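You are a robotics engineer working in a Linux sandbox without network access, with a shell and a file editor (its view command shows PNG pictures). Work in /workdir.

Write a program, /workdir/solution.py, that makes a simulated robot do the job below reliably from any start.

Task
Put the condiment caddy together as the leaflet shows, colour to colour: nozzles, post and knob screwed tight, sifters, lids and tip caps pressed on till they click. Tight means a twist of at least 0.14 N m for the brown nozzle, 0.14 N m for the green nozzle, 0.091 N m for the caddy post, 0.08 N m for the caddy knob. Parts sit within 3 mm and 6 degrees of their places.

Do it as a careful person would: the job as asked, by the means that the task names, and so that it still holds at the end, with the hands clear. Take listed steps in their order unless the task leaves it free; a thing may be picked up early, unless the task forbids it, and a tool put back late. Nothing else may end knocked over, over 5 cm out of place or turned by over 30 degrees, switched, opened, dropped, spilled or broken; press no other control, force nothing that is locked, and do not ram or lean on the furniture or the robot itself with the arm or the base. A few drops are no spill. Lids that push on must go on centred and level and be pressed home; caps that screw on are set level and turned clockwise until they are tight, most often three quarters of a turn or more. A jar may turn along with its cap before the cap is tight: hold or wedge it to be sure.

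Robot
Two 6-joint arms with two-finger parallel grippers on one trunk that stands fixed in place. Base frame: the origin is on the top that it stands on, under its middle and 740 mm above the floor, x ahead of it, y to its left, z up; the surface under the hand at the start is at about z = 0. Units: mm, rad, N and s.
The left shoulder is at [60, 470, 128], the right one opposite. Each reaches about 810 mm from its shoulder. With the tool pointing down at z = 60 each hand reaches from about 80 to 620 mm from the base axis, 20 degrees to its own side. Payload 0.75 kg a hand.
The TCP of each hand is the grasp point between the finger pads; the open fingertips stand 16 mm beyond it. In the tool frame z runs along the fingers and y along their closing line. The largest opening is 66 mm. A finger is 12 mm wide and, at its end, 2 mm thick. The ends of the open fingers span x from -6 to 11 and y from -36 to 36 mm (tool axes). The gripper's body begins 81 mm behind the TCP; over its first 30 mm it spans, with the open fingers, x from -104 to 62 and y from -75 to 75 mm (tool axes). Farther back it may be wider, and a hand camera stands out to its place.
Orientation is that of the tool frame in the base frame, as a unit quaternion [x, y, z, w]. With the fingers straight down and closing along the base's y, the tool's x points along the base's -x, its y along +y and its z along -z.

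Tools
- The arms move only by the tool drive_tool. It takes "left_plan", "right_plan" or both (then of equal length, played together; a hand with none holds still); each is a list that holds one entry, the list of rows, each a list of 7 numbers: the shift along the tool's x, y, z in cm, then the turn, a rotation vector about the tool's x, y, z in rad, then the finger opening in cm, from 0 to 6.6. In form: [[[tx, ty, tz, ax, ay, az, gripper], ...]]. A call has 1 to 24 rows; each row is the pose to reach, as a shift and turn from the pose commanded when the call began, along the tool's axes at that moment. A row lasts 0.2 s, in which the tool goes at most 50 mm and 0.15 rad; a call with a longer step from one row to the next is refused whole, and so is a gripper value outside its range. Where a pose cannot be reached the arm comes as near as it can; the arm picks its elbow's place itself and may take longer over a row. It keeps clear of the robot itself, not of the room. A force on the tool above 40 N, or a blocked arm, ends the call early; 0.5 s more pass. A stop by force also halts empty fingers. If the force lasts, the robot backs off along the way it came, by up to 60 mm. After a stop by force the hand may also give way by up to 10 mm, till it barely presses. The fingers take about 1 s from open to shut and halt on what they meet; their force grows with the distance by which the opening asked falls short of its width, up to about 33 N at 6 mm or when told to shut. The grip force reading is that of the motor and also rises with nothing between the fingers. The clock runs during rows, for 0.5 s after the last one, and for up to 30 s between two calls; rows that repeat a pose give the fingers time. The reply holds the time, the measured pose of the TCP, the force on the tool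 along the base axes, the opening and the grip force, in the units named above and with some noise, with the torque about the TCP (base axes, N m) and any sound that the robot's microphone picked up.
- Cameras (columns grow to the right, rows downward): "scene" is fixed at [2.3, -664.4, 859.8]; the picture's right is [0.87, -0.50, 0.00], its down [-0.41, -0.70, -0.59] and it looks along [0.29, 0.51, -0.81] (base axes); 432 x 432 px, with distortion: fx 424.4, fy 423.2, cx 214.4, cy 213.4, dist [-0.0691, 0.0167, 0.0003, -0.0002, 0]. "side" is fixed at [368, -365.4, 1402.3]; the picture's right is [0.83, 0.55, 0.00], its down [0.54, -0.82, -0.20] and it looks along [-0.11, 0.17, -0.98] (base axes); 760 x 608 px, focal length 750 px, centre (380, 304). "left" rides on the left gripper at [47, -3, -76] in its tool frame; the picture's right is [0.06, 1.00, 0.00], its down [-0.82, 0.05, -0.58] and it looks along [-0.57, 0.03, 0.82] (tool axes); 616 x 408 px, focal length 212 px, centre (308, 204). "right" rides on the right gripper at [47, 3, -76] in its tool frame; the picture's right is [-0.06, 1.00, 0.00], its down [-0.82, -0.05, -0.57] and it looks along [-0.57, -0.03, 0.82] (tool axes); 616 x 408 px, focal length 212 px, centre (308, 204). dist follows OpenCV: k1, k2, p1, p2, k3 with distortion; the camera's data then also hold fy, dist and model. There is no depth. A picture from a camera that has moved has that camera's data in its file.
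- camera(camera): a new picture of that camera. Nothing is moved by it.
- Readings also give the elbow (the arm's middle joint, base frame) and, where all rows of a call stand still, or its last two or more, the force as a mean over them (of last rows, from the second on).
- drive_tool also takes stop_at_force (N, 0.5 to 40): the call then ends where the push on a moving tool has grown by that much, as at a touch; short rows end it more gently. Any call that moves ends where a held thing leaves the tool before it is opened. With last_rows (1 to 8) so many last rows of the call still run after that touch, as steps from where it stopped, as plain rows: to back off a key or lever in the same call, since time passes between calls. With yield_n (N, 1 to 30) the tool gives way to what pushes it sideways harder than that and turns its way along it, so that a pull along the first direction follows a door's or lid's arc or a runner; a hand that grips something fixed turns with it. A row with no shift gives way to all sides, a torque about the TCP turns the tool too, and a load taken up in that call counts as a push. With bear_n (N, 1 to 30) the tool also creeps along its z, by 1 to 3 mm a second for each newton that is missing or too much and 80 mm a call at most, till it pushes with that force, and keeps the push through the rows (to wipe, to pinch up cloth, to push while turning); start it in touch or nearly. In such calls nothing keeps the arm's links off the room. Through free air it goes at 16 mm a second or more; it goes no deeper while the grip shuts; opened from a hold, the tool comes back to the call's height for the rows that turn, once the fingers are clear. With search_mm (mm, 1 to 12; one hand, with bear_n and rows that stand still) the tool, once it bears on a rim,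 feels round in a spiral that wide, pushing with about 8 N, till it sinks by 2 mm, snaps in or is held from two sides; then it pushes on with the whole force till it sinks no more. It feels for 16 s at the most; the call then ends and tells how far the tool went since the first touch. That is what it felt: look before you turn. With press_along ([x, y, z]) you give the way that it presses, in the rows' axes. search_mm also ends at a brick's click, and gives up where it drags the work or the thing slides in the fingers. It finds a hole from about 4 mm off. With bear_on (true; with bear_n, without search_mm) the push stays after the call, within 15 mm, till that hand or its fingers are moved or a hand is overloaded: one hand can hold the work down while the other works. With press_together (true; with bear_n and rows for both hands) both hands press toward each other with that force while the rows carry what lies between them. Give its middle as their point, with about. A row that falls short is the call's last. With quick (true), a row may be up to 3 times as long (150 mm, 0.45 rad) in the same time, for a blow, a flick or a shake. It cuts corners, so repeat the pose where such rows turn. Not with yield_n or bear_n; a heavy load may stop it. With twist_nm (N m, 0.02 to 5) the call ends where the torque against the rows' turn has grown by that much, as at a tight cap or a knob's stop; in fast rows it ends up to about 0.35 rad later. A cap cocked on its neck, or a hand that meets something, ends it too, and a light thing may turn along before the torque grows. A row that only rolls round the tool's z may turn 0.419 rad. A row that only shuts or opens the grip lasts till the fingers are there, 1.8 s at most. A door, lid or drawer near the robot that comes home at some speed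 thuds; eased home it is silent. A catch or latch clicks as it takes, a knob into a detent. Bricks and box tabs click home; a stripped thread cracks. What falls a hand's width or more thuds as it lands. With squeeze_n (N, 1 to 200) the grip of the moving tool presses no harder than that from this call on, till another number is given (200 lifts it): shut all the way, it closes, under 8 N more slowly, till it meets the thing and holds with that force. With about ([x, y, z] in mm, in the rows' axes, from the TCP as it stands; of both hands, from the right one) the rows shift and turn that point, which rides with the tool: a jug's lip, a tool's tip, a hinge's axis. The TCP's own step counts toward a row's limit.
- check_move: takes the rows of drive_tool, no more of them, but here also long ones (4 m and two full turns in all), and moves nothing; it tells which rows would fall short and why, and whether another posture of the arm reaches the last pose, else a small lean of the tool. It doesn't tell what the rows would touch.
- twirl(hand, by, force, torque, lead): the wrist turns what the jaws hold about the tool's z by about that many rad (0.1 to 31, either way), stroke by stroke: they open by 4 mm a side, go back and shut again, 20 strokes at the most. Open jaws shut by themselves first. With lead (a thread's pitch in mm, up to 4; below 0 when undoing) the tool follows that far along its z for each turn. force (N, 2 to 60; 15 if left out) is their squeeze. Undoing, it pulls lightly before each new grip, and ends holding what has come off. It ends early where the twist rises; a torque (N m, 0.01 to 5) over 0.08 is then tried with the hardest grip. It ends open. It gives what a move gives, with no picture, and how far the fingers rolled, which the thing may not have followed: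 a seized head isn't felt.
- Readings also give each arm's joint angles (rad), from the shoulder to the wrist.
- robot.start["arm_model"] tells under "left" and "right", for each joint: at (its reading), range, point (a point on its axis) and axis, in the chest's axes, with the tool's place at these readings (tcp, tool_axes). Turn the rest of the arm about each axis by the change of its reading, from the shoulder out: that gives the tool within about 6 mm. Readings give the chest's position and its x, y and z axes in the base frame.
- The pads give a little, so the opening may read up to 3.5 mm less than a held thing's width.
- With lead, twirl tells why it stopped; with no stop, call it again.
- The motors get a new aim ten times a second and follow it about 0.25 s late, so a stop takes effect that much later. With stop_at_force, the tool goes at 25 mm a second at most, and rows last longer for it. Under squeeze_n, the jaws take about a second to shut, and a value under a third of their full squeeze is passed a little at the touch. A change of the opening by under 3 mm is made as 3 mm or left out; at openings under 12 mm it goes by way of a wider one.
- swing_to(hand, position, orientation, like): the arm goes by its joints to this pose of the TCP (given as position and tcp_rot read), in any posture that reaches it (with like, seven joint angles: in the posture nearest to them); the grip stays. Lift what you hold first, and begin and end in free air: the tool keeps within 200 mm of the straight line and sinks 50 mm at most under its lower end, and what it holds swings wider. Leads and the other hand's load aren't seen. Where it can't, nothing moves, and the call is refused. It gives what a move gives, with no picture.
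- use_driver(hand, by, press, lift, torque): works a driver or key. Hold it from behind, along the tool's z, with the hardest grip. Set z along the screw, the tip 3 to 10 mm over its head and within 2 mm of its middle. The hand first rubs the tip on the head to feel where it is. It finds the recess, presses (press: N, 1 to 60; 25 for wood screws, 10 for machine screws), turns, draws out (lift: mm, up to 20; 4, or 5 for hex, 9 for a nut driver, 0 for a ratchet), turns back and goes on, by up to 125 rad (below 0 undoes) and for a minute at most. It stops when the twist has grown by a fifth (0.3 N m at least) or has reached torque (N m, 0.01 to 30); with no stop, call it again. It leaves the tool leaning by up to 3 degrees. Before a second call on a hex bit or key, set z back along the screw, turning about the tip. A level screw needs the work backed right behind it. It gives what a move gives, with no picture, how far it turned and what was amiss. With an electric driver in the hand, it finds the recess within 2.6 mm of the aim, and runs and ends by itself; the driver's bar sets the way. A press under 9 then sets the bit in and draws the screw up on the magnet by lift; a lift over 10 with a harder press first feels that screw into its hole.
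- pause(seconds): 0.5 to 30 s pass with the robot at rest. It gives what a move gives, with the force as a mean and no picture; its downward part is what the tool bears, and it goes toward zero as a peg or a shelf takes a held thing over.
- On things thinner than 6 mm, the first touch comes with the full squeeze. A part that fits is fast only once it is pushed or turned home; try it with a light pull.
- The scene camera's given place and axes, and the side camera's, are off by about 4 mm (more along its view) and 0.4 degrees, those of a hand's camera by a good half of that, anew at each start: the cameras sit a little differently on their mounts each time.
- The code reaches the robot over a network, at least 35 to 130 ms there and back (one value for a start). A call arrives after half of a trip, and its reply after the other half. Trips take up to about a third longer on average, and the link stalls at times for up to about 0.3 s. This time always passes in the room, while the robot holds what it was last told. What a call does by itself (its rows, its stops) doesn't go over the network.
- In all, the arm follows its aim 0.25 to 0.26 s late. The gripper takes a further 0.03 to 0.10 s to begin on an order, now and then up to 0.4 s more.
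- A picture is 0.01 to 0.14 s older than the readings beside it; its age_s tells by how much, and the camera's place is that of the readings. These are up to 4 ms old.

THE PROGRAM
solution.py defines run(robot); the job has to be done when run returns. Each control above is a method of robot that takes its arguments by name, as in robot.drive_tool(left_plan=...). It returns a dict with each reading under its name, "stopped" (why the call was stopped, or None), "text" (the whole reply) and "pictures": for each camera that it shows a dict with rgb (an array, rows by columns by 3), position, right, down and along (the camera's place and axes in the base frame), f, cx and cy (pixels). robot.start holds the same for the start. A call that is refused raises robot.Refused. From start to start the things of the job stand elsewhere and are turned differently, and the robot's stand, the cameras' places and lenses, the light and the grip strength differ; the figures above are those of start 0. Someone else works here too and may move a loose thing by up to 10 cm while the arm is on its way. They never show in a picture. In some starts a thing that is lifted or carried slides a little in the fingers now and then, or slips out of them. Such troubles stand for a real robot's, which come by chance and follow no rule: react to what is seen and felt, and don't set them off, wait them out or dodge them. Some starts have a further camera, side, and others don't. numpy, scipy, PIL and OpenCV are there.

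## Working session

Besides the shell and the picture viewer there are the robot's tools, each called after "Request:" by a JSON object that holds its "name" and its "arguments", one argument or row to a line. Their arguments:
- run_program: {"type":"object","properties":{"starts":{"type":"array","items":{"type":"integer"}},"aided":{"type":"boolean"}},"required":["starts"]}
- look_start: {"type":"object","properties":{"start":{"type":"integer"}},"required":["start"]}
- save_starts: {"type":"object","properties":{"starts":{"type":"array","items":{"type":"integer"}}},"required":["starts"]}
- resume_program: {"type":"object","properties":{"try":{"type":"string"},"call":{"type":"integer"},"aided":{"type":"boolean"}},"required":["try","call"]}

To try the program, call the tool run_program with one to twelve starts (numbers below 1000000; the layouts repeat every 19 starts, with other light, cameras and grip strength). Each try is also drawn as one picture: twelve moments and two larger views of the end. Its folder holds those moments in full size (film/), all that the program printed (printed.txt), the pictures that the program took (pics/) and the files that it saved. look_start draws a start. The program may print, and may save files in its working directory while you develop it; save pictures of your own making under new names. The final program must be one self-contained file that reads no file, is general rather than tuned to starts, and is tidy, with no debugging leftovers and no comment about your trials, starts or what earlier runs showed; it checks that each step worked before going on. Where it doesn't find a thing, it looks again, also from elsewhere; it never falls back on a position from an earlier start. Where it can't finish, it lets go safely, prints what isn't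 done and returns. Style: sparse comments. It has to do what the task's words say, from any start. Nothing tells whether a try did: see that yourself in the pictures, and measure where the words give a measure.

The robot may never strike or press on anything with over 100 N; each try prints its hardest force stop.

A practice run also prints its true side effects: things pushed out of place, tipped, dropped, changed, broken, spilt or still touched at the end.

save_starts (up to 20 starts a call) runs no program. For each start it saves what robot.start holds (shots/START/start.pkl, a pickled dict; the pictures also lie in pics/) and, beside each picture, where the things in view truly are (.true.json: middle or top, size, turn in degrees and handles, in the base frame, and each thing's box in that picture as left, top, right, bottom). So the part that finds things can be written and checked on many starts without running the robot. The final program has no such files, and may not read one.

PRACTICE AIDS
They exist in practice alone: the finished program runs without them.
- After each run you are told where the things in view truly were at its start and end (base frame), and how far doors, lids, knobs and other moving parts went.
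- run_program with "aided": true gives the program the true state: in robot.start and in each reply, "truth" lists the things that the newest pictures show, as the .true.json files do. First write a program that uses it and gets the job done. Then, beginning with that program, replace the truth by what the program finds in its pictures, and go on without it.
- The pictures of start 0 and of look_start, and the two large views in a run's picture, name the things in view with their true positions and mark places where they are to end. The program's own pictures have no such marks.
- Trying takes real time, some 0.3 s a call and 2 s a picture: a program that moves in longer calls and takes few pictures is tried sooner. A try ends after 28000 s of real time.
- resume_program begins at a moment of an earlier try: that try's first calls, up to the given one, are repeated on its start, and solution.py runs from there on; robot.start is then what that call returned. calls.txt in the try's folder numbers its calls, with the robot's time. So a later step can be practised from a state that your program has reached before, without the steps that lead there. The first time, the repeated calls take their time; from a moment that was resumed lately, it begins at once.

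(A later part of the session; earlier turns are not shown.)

```bash
cd /workdir && awk '$1>=942 && $1<=1071' runs/043_start218/log.txt | grep -E '> (grasp|set_down|insert|search|click|bear)|= (grasp|lower)|in hand|TROUBLE|heard' | cut -c1-140 | head -60
```

```text
 942 1338.0 > search red lid
 948 1348.8 > grasp Grip(right,red lid,yaw -0.26,lean 0.00,open 55.5)
 950 1352.4 = grasp False
 950 1352.4 > grasp Grip(right,red lid,yaw -0.26,lean 0.79,open 55.5)
 957 1362.2 = grasp True
 959 1363.6   in hand red lid 0.18 [-3.4  0.   3.4] -> [-3.4  0.   3.4] axis [40.7 -0. ] -> [40.7 -0. ]
 959 1363.6 > set_down right
 965 1375.3   = lower 3.65
 968 1378.4     = lower -2.00
 970 1380.4 > grasp Grip(right,red lid,yaw 0.00,lean -0.79,open 55.5)
 977 1394.8 = grasp True
 979 1396.1   in hand red lid 0.62 [10.   0.  17.2] -> [11.9  0.  19.7] axis [-40.4  -0. ] -> [-43.3  -0. ]
 979 1396.1 > set_down right
 985 1405.7   = lower 2.95
 988 1408.9     = lower -2.08
 990 1410.9 > grasp Grip(right,red lid,yaw 0.00,lean 0.00,open 55.5)
 993 1419.8 = grasp False
 993 1419.8 > grasp Grip(right,red lid,yaw 0.26,lean 0.79,open 55.5)
1002 1431.5 = grasp True
1004 1432.8   in hand red lid 0.54 [-3.9 -0.   3. ] -> [-4.   0.   2.6] axis [40.4  0. ] -> [40.3  0. ]
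1004 1432.8 > set_down right
1007 1443.6   in hand red lid 0.68 [-4.   0.   2.6] -> [-4.8  0.   3.8] axis [40.3  0. ] -> [40.4  0. ]
1012 1448.8   = lower 0.31
1015 1451.9     = lower -3.02
1017 1453.8 > grasp Grip(right,red lid,yaw 0.00,lean -0.79,open 55.5)
1024 1468.8 = grasp True
1026 1470.1   in hand red lid 0.54 [11.4 -0.  16.9] -> [12.4  0.  16.9] axis [-40.3   0. ] -> [-40.4   0. ]
1026 1470.1 > set_down right
1033 1480.4   = lower 0.71
1036 1483.5     = lower -2.69
1038 1485.5 > grasp Grip(right,red lid,yaw 0.00,lean 0.00,open 55.5)
1046 1494.5 = grasp True
1048 1495.8   in hand red lid 0.69 [ 2.6 -0.  21. ] -> [ 3.1  0.  20.4] axis [0.1 0. ] -> [0.2 0. ]
1048 1495.8 > insert right red lid
1050 1499.7   in hand red lid 0.78 [ 3.1  0.  20.4] -> [ 3.7  0.1 24.8] axis [0.2 0. ] -> [-2. -0.]
1061 1509.6   = lower 1.61
1062 1510.8 > click right red lid
1065 1514.2   r 3 [ 382.1 -151.6  102.7] tilt [ 1.8 -0.2] q6 0.73 F [ 2.5  1.8 13.1] T 0.02 w 41.3  heard: snap
1069 1518.3   = lower -2.92
1071 1520.0 > grasp Grip(right,grey lid,yaw 0.79,lean 0.00,open 55.5)
```

```bash
cd /workdir && wc -l src/*.py && cat src/f_bench.py
```

```text
  300 src/a_base.py
  335 src/b_vision.py
  206 src/c_arm.py
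  253 src/d_find.py
  120 src/e_plan.py
  463 src/f_bench.py
  389 src/g_job.py
 2066 total


# ---------------------------------------------------------------- handling parts

SHAKERS = ('yellow', 'red', 'grey', 'blue')
CRUETS = ('green', 'brown')

# Where a part is gripped: the height on it, how far beyond the TCP that lies, and its width there.
# The height of its seat on its base; how far above the seat it meets the base, and then comes to rest.
Kind = namedtuple('Kind', 'colours base grip depth width seat entry rest')
KINDS = {
    'shaker': Kind(SHAKERS, 'caddy', 44, 2, 41, DECK, 16, 0),
    'sifter': Kind(SHAKERS, 'shaker', 8, 14.5, 34.5, 58, 10, 1),
    'lid': Kind(SHAKERS, 'sifter', 10, 11, 41.5, 3.3, 10.2, 1.3),
    'cruet': Kind(CRUETS, 'caddy', 68, 2, 41, DECK, 16, 0),
    'nozzle': Kind(CRUETS, 'cruet', 8, 10, 33, 98.5, 11.5, 6),
    'tip cap': Kind(CRUETS, 'nozzle', 14, 6, 17.5, 15, 20, 1.5),
    'post': Kind(['steel'], 'caddy', 120, 0, 14, DECK, 13, 4),
    'knob': Kind(['wood'], 'post', 20, 4, 34.5, 155, 13, 6.5),
}
# Turns of the thread, and the twist that makes it tight.
THREADS = {'nozzle': (1.5, 0.14), 'post': (4, 0.091), 'knob': (6, 0.08)}
# The wall at the table's right end stands this far from the middle of the right tray.
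WALL = 385
YAWS = np.arange(-12, 12) * TURN / 24
FINGERTIP = np.array([3.7, 0, 16.5])


class Part(Thing):
    def __init__(self, kind, colour, base):
        super().__init__(kind, colour)
        self.base = base
        self.offset = self.spec.seat * UP
        if base.kind == 'caddy' and colour in RINGS:
            self.offset = self.offset + RING_CENTRES[RINGS.index(colour)]
        self.home = self.offset + getattr(base, 'home', 0)
        self.turned, self.done, self.searches, self.missed = 0.0, False, 0, []

    @property
    def endwise(self):
        return KINDS[self.kind]._replace(grip=self.height / 2, width=self.height - 0.5)

    @property
    def spec(self):
        if self.hand and abs(self.R[1, 2]) > 0.7:
            return self.endwise
        if self.kind == 'sifter' and self.R[2, 2] * (-1 if self.hand else 1) < 0.75:
            # Unless it is upright, the fingers meet its flange.
            return KINDS['sifter']._replace(grip=1, depth=11, width=40.5)
        return KINDS[self.kind]

    def seat(self):
        return self.base.p + self.base.R @ self.offset

    def hover(self):
        """The place of the TCP, in the caddy's frame, from which the part goes onto its base."""
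        spec = self.spec
        return self.home * [1, 1, 0] + (max(self.home[2] + spec.entry + 8, 75) + spec.grip + spec.depth) * UP


class Grip:
    """A way to take a part; the yaw counts from the part's heading if it lies on its side."""

    def __init__(self, arm, part, yaw, lean=0.0, spare=14.0):
        self.arm, self.part, self.yaw, self.lean = arm, part, yaw, lean
        self.endwise = part.lies() and abs(np.sin(yaw)) > 0.7
        self.spec = part.endwise if self.endwise else part.spec
        self.opening, self.shy = self.spec.width + spare, spare < 10

    def pose(self, back=0.0):
        part, spec, axis = self.part, self.spec, self.part.R[:, 2]
        R = tool(self.yaw + np.arctan2(axis[1], axis[0]) * part.lies(), self.lean)
        if part.stands():
            point = np.array([0 if part.kind in THREADS else 2.5, 0, spec.depth])
        else:
            height = part.radius if part.lies() else part.height - spec.grip
            point = np.array([FINGERTIP[0], 0, max(spec.depth, 21 - height, (11 + 4 * self.endwise) * self.shy)])
        return part.p + spec.grip * axis - R @ (point + back * UP), R

    def clear(self):
        return clear_of(self.part, *self.pose())


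def clear_of(part, p, R):
    """How far the tool must draw back from a pose for its fingertips to be past a part."""
    foot, axis = (part.p - p) @ R[:, 2], part.R[:, 2] @ R[:, 2]
    return FINGERTIP[2] + 1 - foot - min(0, part.height * axis) + part.radius * np.sqrt(max(1 - axis ** 2, 0))


def holds(arm, part):
    return abs(arm.width - part.spec.width) < 3.5


def level(part):
    """The tool's axes that hold a part upright, or on its side if it is too far from that."""
    axis = DOWN @ part.R[:, 2]
    return between(axis, UP if axis[2] > 0.4 else unit(axis * [1, 1, 0])) @ DOWN


class Bench:
    """Finds the parts, takes them up and sets them down."""

    def __init__(self, robot):
        self.arms = [Arm(robot, 'left'), Arm(robot, 'right')]
        self.world = World(self.arms)
        self.caddy = Thing('caddy', 'wood')
        self.parts, self.busy, self.blocked = [], set(self.arms), []
        for kind, spec in KINDS.items():
            for colour in spec.colours:
                bases = [t for t in self.parts if t.kind == spec.base and t.colour in (colour, 'steel')]
                self.parts.append(Part(kind, colour, bases[0] if bases else self.caddy))

    def park(self, arm):
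        if arm in self.busy:
            travel(self.world, arm, np.array([320, 440 * arm.sign, 250]), tool(0))
            self.busy.remove(arm)

    def use(self, arm):
        self.park(self.arms[arm is self.arms[0]])
        self.busy.add(arm)

    def look(self, arm, focus=None):
        """Takes a picture, and gives how well it shows each thing where it is thought to be."""
        self.picture = arm.snap()
        return self.world.observe(self.picture, focus)

    def view(self, arm, p, yaw, focus=None):
        """Looks down from a place; the hand goes higher or turns otherwise where it has no room."""
        self.use(arm)
        room, balls = Room(self.world), hand_balls(max(arm.opening, arm.width))
        for rise, turn in sorted(product((0, 30, 60, 90), (0, 0.5, -0.5, 1.2, -1.2, 2, -2)), key=lambda o: o[0] / 50 + abs(o[1])):
            R = tool(yaw + turn)
            at = arm.nearest(p + rise * UP, R)
            if at is not None and room.clearance(balls, [(at, R)])[0] > 5 and (way := find_way(self.world, arm, at, R)):
                arm.move(way, 38)
                return self.look(arm, focus)
        raise Trouble(f'the {arm.side} hand cannot look from there')

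    def fit_fingers(self, pic):
        fingers = Thing('fingers', None, np.zeros(3))
        fingers.hand = pic.arm
        self.world.track(pic, fingers)
        pic.mask()

    def scan(self, arm):
        """Looks over one side of the table, and gives the pictures."""
        world, tray = self.world, None
        for x, y, yaw in ((285, 165, 0), (330, 80, 0), (200, 100, 0), (300, 260, -0.5), (290, 20, 0.4)):
            self.use(arm)
            travel(world, arm, arm.nearest(np.array([x, arm.sign * y, 290]), tool(arm.sign * yaw)), tool(arm.sign * yaw))
            pics = [arm.snap()]
            self.fit_fingers(pics[0])
            if find_caddy(world, pics[0], self.caddy):
                break
        else:
            raise Trouble('the caddy was not found')
        for dx, dy, yaw in ((-75, 15, 0), (-20, 20, -0.9), (45, -45, 0), (20, 55, 0.9)):
            middle = tray.p if tray else self.caddy.p + [0, arm.sign * 275, 0]
            self.view(arm, middle + [dx, arm.sign * dy, 255], arm.sign * yaw)
            pics.append(self.picture)
            pose = None if tray else find_tray(pics, middle, 0.42 if len(pics) < 5 else 0.15)
            if pose:
                tray = Thing('tray', 'white')
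                world.put(tray, *pose, spread(10, 0.05, 3e-4, 0.05))
                for pic in pics:
                    world.observe(pic)
        if tray and arm.side == 'right':
            arm.wall = tray.p[1] - WALL
        return pics

    def survey(self):
        """Finds the caddy, the trays and the parts, and learns the arms' errors from them."""
        world = self.world
        scans = [self.scan(arm) for arm in self.arms]
        pics = scans[0] + scans[1]
        # Once more, now that the filter is linearised near the truth.
        for thing in world.things:
            world.forget(thing.slot, spread(20, 0.05, 3e-4, 0.03))
        for arm, scan in zip(self.arms, scans):
            world.forget(arm.slot, world.ARM)
            self.fit_fingers(scan[0])
        for pic in pics:
            world.observe(pic)
        grid = self.floor()
        # Clear finds come first, and of those the tall parts, since they hide others.
        order = ('cruet', 'shaker', 'nozzle', 'knob', 'sifter', 'lid', 'tip cap', 'post')
        for least, part in product((0.58, 0.42), sorted(self.parts, key=lambda t: order.index(t.kind))):
            found = [] if part in world.things else candidates(world, pics, part, grid[grid[:, 2] == TRAY_FLOOR])
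            if found and found[0][0] > least:
                self.adopt(part, *found[0][1:])
        for pic in pics:
            world.observe(pic)

    def floor(self):
        grid = ground(60, Room(self.world).back + 20, -700, 700, 0, 3.0).reshape(-1, 3)
        grid[:, 2] = floor_at(self.world, grid)
        return grid

    def adopt(self, part, p, R):
        self.world.put(part, p, R, resting(part, R, 2.5))
        if part.kind == 'post' and part.stands() and p[2] > 1 and not any(t.kind == 'socket' for t in self.world.things):
            self.world.put(Thing('socket', 'white'), p, R, spread(2.5, 0.1, 0.001))

    def loose_near(self, place, distance):
        loose = [t for t in self.parts if t in self.world.things and not t.support and not t.hand]
        return [t for t in loose if norm((t.middle() - place)[:2]) < distance + t.extent]

    def refind(self, pics, place, grid):
        """Finds the loose parts anew that the pictures of a place do not show where they were."""
        seen = [self.world.observe(pic) for pic in pics]
        for part in self.loose_near(place, 130):
            marks = [marks[part] for marks in seen if marks[part] is not None]
            if len(marks) > 1 and max(marks) < 0.35:
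                self.world.lose(part)
                found = candidates(self.world, pics, part, grid, True)
                if found and found[0][0] > 0.52:
                    self.adopt(part, *found[0][1:])

    def search(self, part):
        """Looks for a part, first round the place where it was last, then everywhere."""
        places = [self.caddy.p + [0, y, 0] for y in (0, -275, 275)] + [np.array([170.0, y, 0]) for y in (0, -250, 250)]
        if part.p is not None:
            places = [part.p] + sorted(places, key=lambda p: norm(p - part.p))
        best, floor = (0.42, None, None), self.floor()
        aside = 60 * heading(2.4 * part.searches) * (part.searches > 0)
        part.searches += 1
        for place in places:
            arm, pics = max(self.arms, key=lambda a: a.spare(place)), []
            for yaw in (0, 1.2, -1.2):
                with suppress(Trouble):
                    self.view(arm, place * [1, 1, 0] + 25 * heading(yaw) + aside + 240 * UP, yaw)
                    pics.append(self.picture)
            grid = floor[norm(floor - place * [1, 1, 0]) < 220]
            self.refind(pics, place, grid)
            for score, p, R in candidates(self.world, pics, part, grid, True) if pics and len(grid) else []:
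                score -= 0.1 * sum(norm(p + R[:, 2] * part.height / 2 - at) < part.extent / 2 for at in part.missed)
                if score > best[0]:
                    best = score, (p, R), pics
            if best[0] > 0.55:
                break
        if not best[1]:
            raise Trouble(f'the {part.name} was not found')
        self.adopt(part, *best[1])
        for pic in best[2]:
            self.world.observe(pic)

    def fitters(self, part):
        """The arms that reach a part's seat."""
        spare = [arm.spare(self.caddy.p + self.caddy.R @ part.hover()) for arm in self.arms]
        return [arm for arm, mm in zip(self.arms, spare) if mm >= min(0, max(spare))]

    def plan_grip(self, part, arms, leans, least=0.5, without=None, ends=False):
        """The grip with the most room round the fingers, or None."""
        on_base = norm((part.p - part.seat())[:2]) < 8
        room, axis = Room(self.world, [part, part.base if on_base else without]), part.R[:, 2]
        options = []
        for arm, lean, spare in product(arms, leans, (14, 8)):
            for yaw in YAWS[::6 if ends else 12] if part.lies() else YAWS:
                grip = Grip(arm, part, yaw, lean, spare)
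                p, R = grip.pose()
                top = grip.pose(grip.clear())[0]
                if part.lies() and lean and R[:, 2] @ axis > 0.3:
                    continue
                if all(arm.reaches(arm.solve(at, R)) for at in (p, top, p + (20 + 40 * abs(lean)) * UP)):
                    gap = min(room.clearance(hand_balls(grip.opening), line(p, top, R)).min(),
                              room.clearance(hand_balls(grip.spec.width), [(p, R)])[0] + 1)
                    cost = 0.7 * abs(np.arctan2(-R[1, 0], -R[0, 0])) + 14 * abs(lean) + 4 * grip.endwise
                    cost -= min(arm.spare(p), 60) / 20
                    if gap > least:
                        options.append((min(gap, 9) + 3 * min(gap - 1.5, 0) + spare / 2 - cost, grip))
        return max(options, key=lambda o: o[0])[1] if options else None

    def good_grip(self, part):
        """A grip from which a part goes onto its seat, or else is turned a quarter toward upright."""
        if part.stands():
            return self.plan_grip(part, self.fitters(part), [0])
        return self.plan_grip(part, self.arms, [TURN / 8, -TURN / 8])

    def any_grip(self, part, least=0.5, without=None):
        leans = [0, 0.2, -0.2, 0.4, -0.4] if part.stands() else [0, 0.3, -0.3, TURN / 8, -TURN / 8]
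        return self.plan_grip(part, self.arms, leans, least, without, part.kind == 'tip cap')

    def clearing_grip(self, part, least):
        """A grip on a part, or else on a loose neighbour that keeps the fingers from it."""
        if grip := self.any_grip(part, least):
            return grip
        for other in self.loose_near(part.middle(), part.extent + 70):
            if other is not part and self.any_grip(part, least, other) and (grip := self.any_grip(other, least)):
                return grip
        return None

    def confirm(self, part, seen, before):
        """Tells whether the last look found a part about where a grip was planned."""
        if part.support:
            return True
        doubtful = part.kind == 'tip cap' or (part.searches and part.kind in MOUTHS and not part.lies())
        if doubtful and turned_round(self.world, self.picture, part):
            self.world.put(part, *flipped(part, part.p, part.R), part.leeway(1.5))
        elif (seen[part] or 0) < (0.3 if part.kind == 'post' and part.lies() else 0.42):
            self.world.lose(part)
            part.missed.append(part.middle())
            return False
        return norm(part.middle() - before[0]) < 5 and part.R[:, 2] @ before[1] > 0.97

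    def grasp(self, grip):
        """Closes the fingers on a part, unless one of two looks on the way calls for another plan."""
        arm, part, world = grip.arm, grip.part, self.world
        arm.opening = grip.opening
        p, R = grip.pose()
        before = part.middle(), part.R[:, 2]
        world.stir(part.root(), part.leeway(0.3 if part.support else 2.5))
        above = p + (Grip(arm, part, grip.yaw).clear() + 40) * UP
        if not self.confirm(part, self.view(arm, above, np.arctan2(-R[1, 0], -R[0, 0]), part), before):
            return False
        travel(world, arm, *grip.pose(grip.clear() + 2), within=2)
        world.stir(part.root(), part.leeway(0.3))
        if not self.confirm(part, self.look(arm, part), before):
            return False
        arm.move([grip.pose(grip.clear()), grip.pose()], 10, 1)
        arm.grip(0)
        if part.kind == 'sifter' and arm.width > grip.spec.width + 3.5:
            # The fingertips have met its flange.
            arm.grip(grip.opening)
            arm.move([grip.pose(2)], within=1)
            arm.grip(0)
        if abs(arm.width - grip.spec.width) > 3.5:
            world.lose(part)
            part.missed.append(part.middle())
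            raise Trouble(f'the fingers did not close on the {part.name}')
        return True

    def lift(self, grip):
        arm, part, height = grip.arm, grip.part, grip.spec.grip
        p, R = arm.pose()
        # The pads centre the part and turn it square to their faces.
        axis, point = part.R[:, 2] @ R, (part.p + height * part.R[:, 2] - p) @ R * [1, 0, 1]
        square = between(axis, unit(axis * ([0, 1, 0] if grip.endwise else [1, 0, 1]))) @ R.T @ part.R
        self.world.put(part, point - height * square[:, 2], square, self.slack(part, square, 0.6, 0.5, 0.008), arm)
        arm.held = part
        arm.move([(p + (42 if part.kind == 'post' else 22) * UP, R)], 10)
        self.inspect(arm, fresh=True)

    @staticmethod
    def slack(part, R, x, z, tilt):
        """How a held part may lie otherwise in the fingers, turning about where they touch it."""
        A = carry(-part.spec.grip * R[:, 2])
        return A @ np.diag(np.square([x, 0.15, z, 0.003, tilt, 0.003])) @ A.T

    def inspect(self, arm, focus=None, fresh=False):
        """Looks round with a part in the hand, and takes note if that has slid down in the fingers."""
        part, world = arm.held, self.world
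        if not holds(arm, part):
            raise Trouble(f'the {part.name} has slipped out')
        seen = self.look(arm, focus)
        p, R = world.pose_in(self.picture, part)
        axes = R @ part.R.T
        down = axes @ unit(-UP @ axes * [1, 0, 1])

        def fit(drop, cov):
            both = np.kron(np.eye(2), axes)
            quality, _, shift = (world.fit(self.picture, part, p + drop * down, R, both @ cov @ both.T) or (0, 0, p))[:3]
            return quality * (fresh or drop + shift[:3] @ down > -1) - drop / 600, drop

        wide = self.slack(part, part.R, 3, 4, 0.1)
        stay, _ = fit(0, self.slack(part, part.R, 0.4, 0.4, 0.006))
        slide, drop = max(fit(drop, wide) for drop in np.arange(0, part.height * abs(R[2, 2]) / 4 + 1, 5))
        slid = slide > max(stay + 0.1, 0.5)
        if slid:
            part.p = part.p + drop * down @ axes
            world.stir(part, wide)
        if slid or fresh:
            world.track(self.picture, part)
        return seen

    def lower(self, arm, goal, heights):
        """Lowers the tool step by step till it is held up; gives the height that it got to."""
        free = min(arm.force[2], 0) + 2
        for h in heights:
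            aims = arm.leads(arm.route([goal(h)], 4))[0]
            if not arm.send(aims + aims[-1:]):
                raise Trouble(f'the {arm.side} arm was stopped: {arm.reply["stopped"]}')
            lag = arm.pose()[0][2] - goal(h)[0][2]
            if lag > 0.8 and lag + (arm.force[2] - free) / 4 > 2.5:
                break
        return h + lag

    def release(self, arm):
        arm.relax()
        arm.grip(arm.width + 10)
        arm.held = None

    def withdraw(self, arm, part):
        """Draws the open fingers off a part, and looks at it."""
        p, R = arm.pose()
        # A part may cling to a pad; a short dip strips it off.
        self.lower(arm, lambda h: (p + h * UP, R), [-3])
        past = p - (clear_of(part, p, R) + 2) * R[:, 2]
        above = arm.nearest(past + 30 * UP, R)
        arm.move([(past, R)] + ([] if above is None else [(above, R)]), 14)
        return self.look(arm, part)

    def spots(self, arm, part):
        """Free, flat places that a hand reaches, and one that can fit the part; the best first."""
        grid = ground(120, 480, -525, 526, 0, 15.0).reshape(-1, 3)
        grid[:, 2] = floor_at(self.world, grid)
        room, above = Room(self.world), grid + (part.height + 25) * UP
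        free = room.gaps(grid + 3 * UP) - part.radius
        reach = np.minimum(arm.spare(above), np.max([other.spare(above) for other in self.fitters(part)], 0))
        score = np.minimum(free, 35) + np.minimum(reach, 40) / 2 + np.minimum(room.gaps(grid + 70 * UP), 130) / 4
        score += 50 - abs(norm((grid - arm.shoulder)[:, :2]) - 400) / 20 - norm(grid - part.middle()) / 60
        score[(free < 12) | (reach < 4) | (grid[:, 2] > TRAY_FLOOR)] = 0
        out = []
        while score.max() > 0 and len(out) < 10:
            out.append(grid[score.argmax()])
            score[norm(grid - out[-1]) < 35] = 0
        return out

    def set_down(self, arm):
        """Sets the held part down where either hand can take it anew."""
        part, room = arm.held, Room(self.world)

        def pose(spot, yaw, h):
            R = rot(UP * yaw) @ level(part)
            axis = R @ part.R[:, 2]
            foot = spot if axis[2] > 0.5 else spot + part.radius * UP - part.spec.grip * axis
            return foot + h * UP - R @ part.p, R

        options = []
        for (rank, spot), yaw in product(enumerate(self.spots(arm, part)), YAWS):
            p, R = pose(spot, yaw, 0)
            back = p - (part.height - part.spec.grip + 25) * R[:, 2]
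            if all(arm.reaches(arm.solve(at, R)) for at in (p, p + 25 * UP, back)):
                gap = room.clearance(hand_balls(part.spec.width + 10), line(p, back, R, 20)).min()
                axis = R @ part.R[:, 2]
                if axis[2] < 0.5:
                    gap = min(gap, room.clearance(thing_balls(part, part.p, part.R), [(p + 6 * UP, R)])[0])
                # A lying part is best taken from its top end, so that is turned partly toward the shoulder.
                cost = abs(yaw) if axis[2] > 0.5 else 12 * abs(axis @ unit((spot - arm.shoulder) * [1, 1, 0]) + 0.4)
                if gap > 3 and all(norm(spot - other) > 30 for other in self.blocked):
                    options.append((min(gap, 12) - cost - rank, spot, yaw))
        if not options:
            raise Trouble(f'there is no room to set the {part.name} down')

        def handy(option):
            there, (p, R) = copy(part), pose(*option[1:], 0)
            there.p, there.R, there.hand = p + R @ part.p, R @ part.R, None
            return self.good_grip(there)

        options.sort(key=lambda o: -o[0])
        _, spot, yaw = next(filter(handy, options), options[0])
        goal = partial(pose, spot, yaw)
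        travel(self.world, arm, *goal(25))
        self.inspect(arm)
        arm.move([goal(7)], 10, 1.5)
        if self.lower(arm, goal, np.arange(4, -11, -2)) > 9:
            self.blocked.append(spot)
            raise Trouble(f'the {part.name} met something above the table')
        middle, axis = part.middle(), part.pose()[1][:, 2]
        self.release(arm)
        R, lift = posture(part, 0 if axis[2] > 0.5 else TILTS.get(part.kind, [90])[0], np.arctan2(axis[1], axis[0]))
        middle[2] = floor_at(self.world, middle) + lift
        self.world.put(part, middle - R[:, 2] * part.height / 2, R, spread(2, 0.2, 0.002, 1e-4 if axis[2] > 0.5 else 0.05))
        self.withdraw(arm, part)
```

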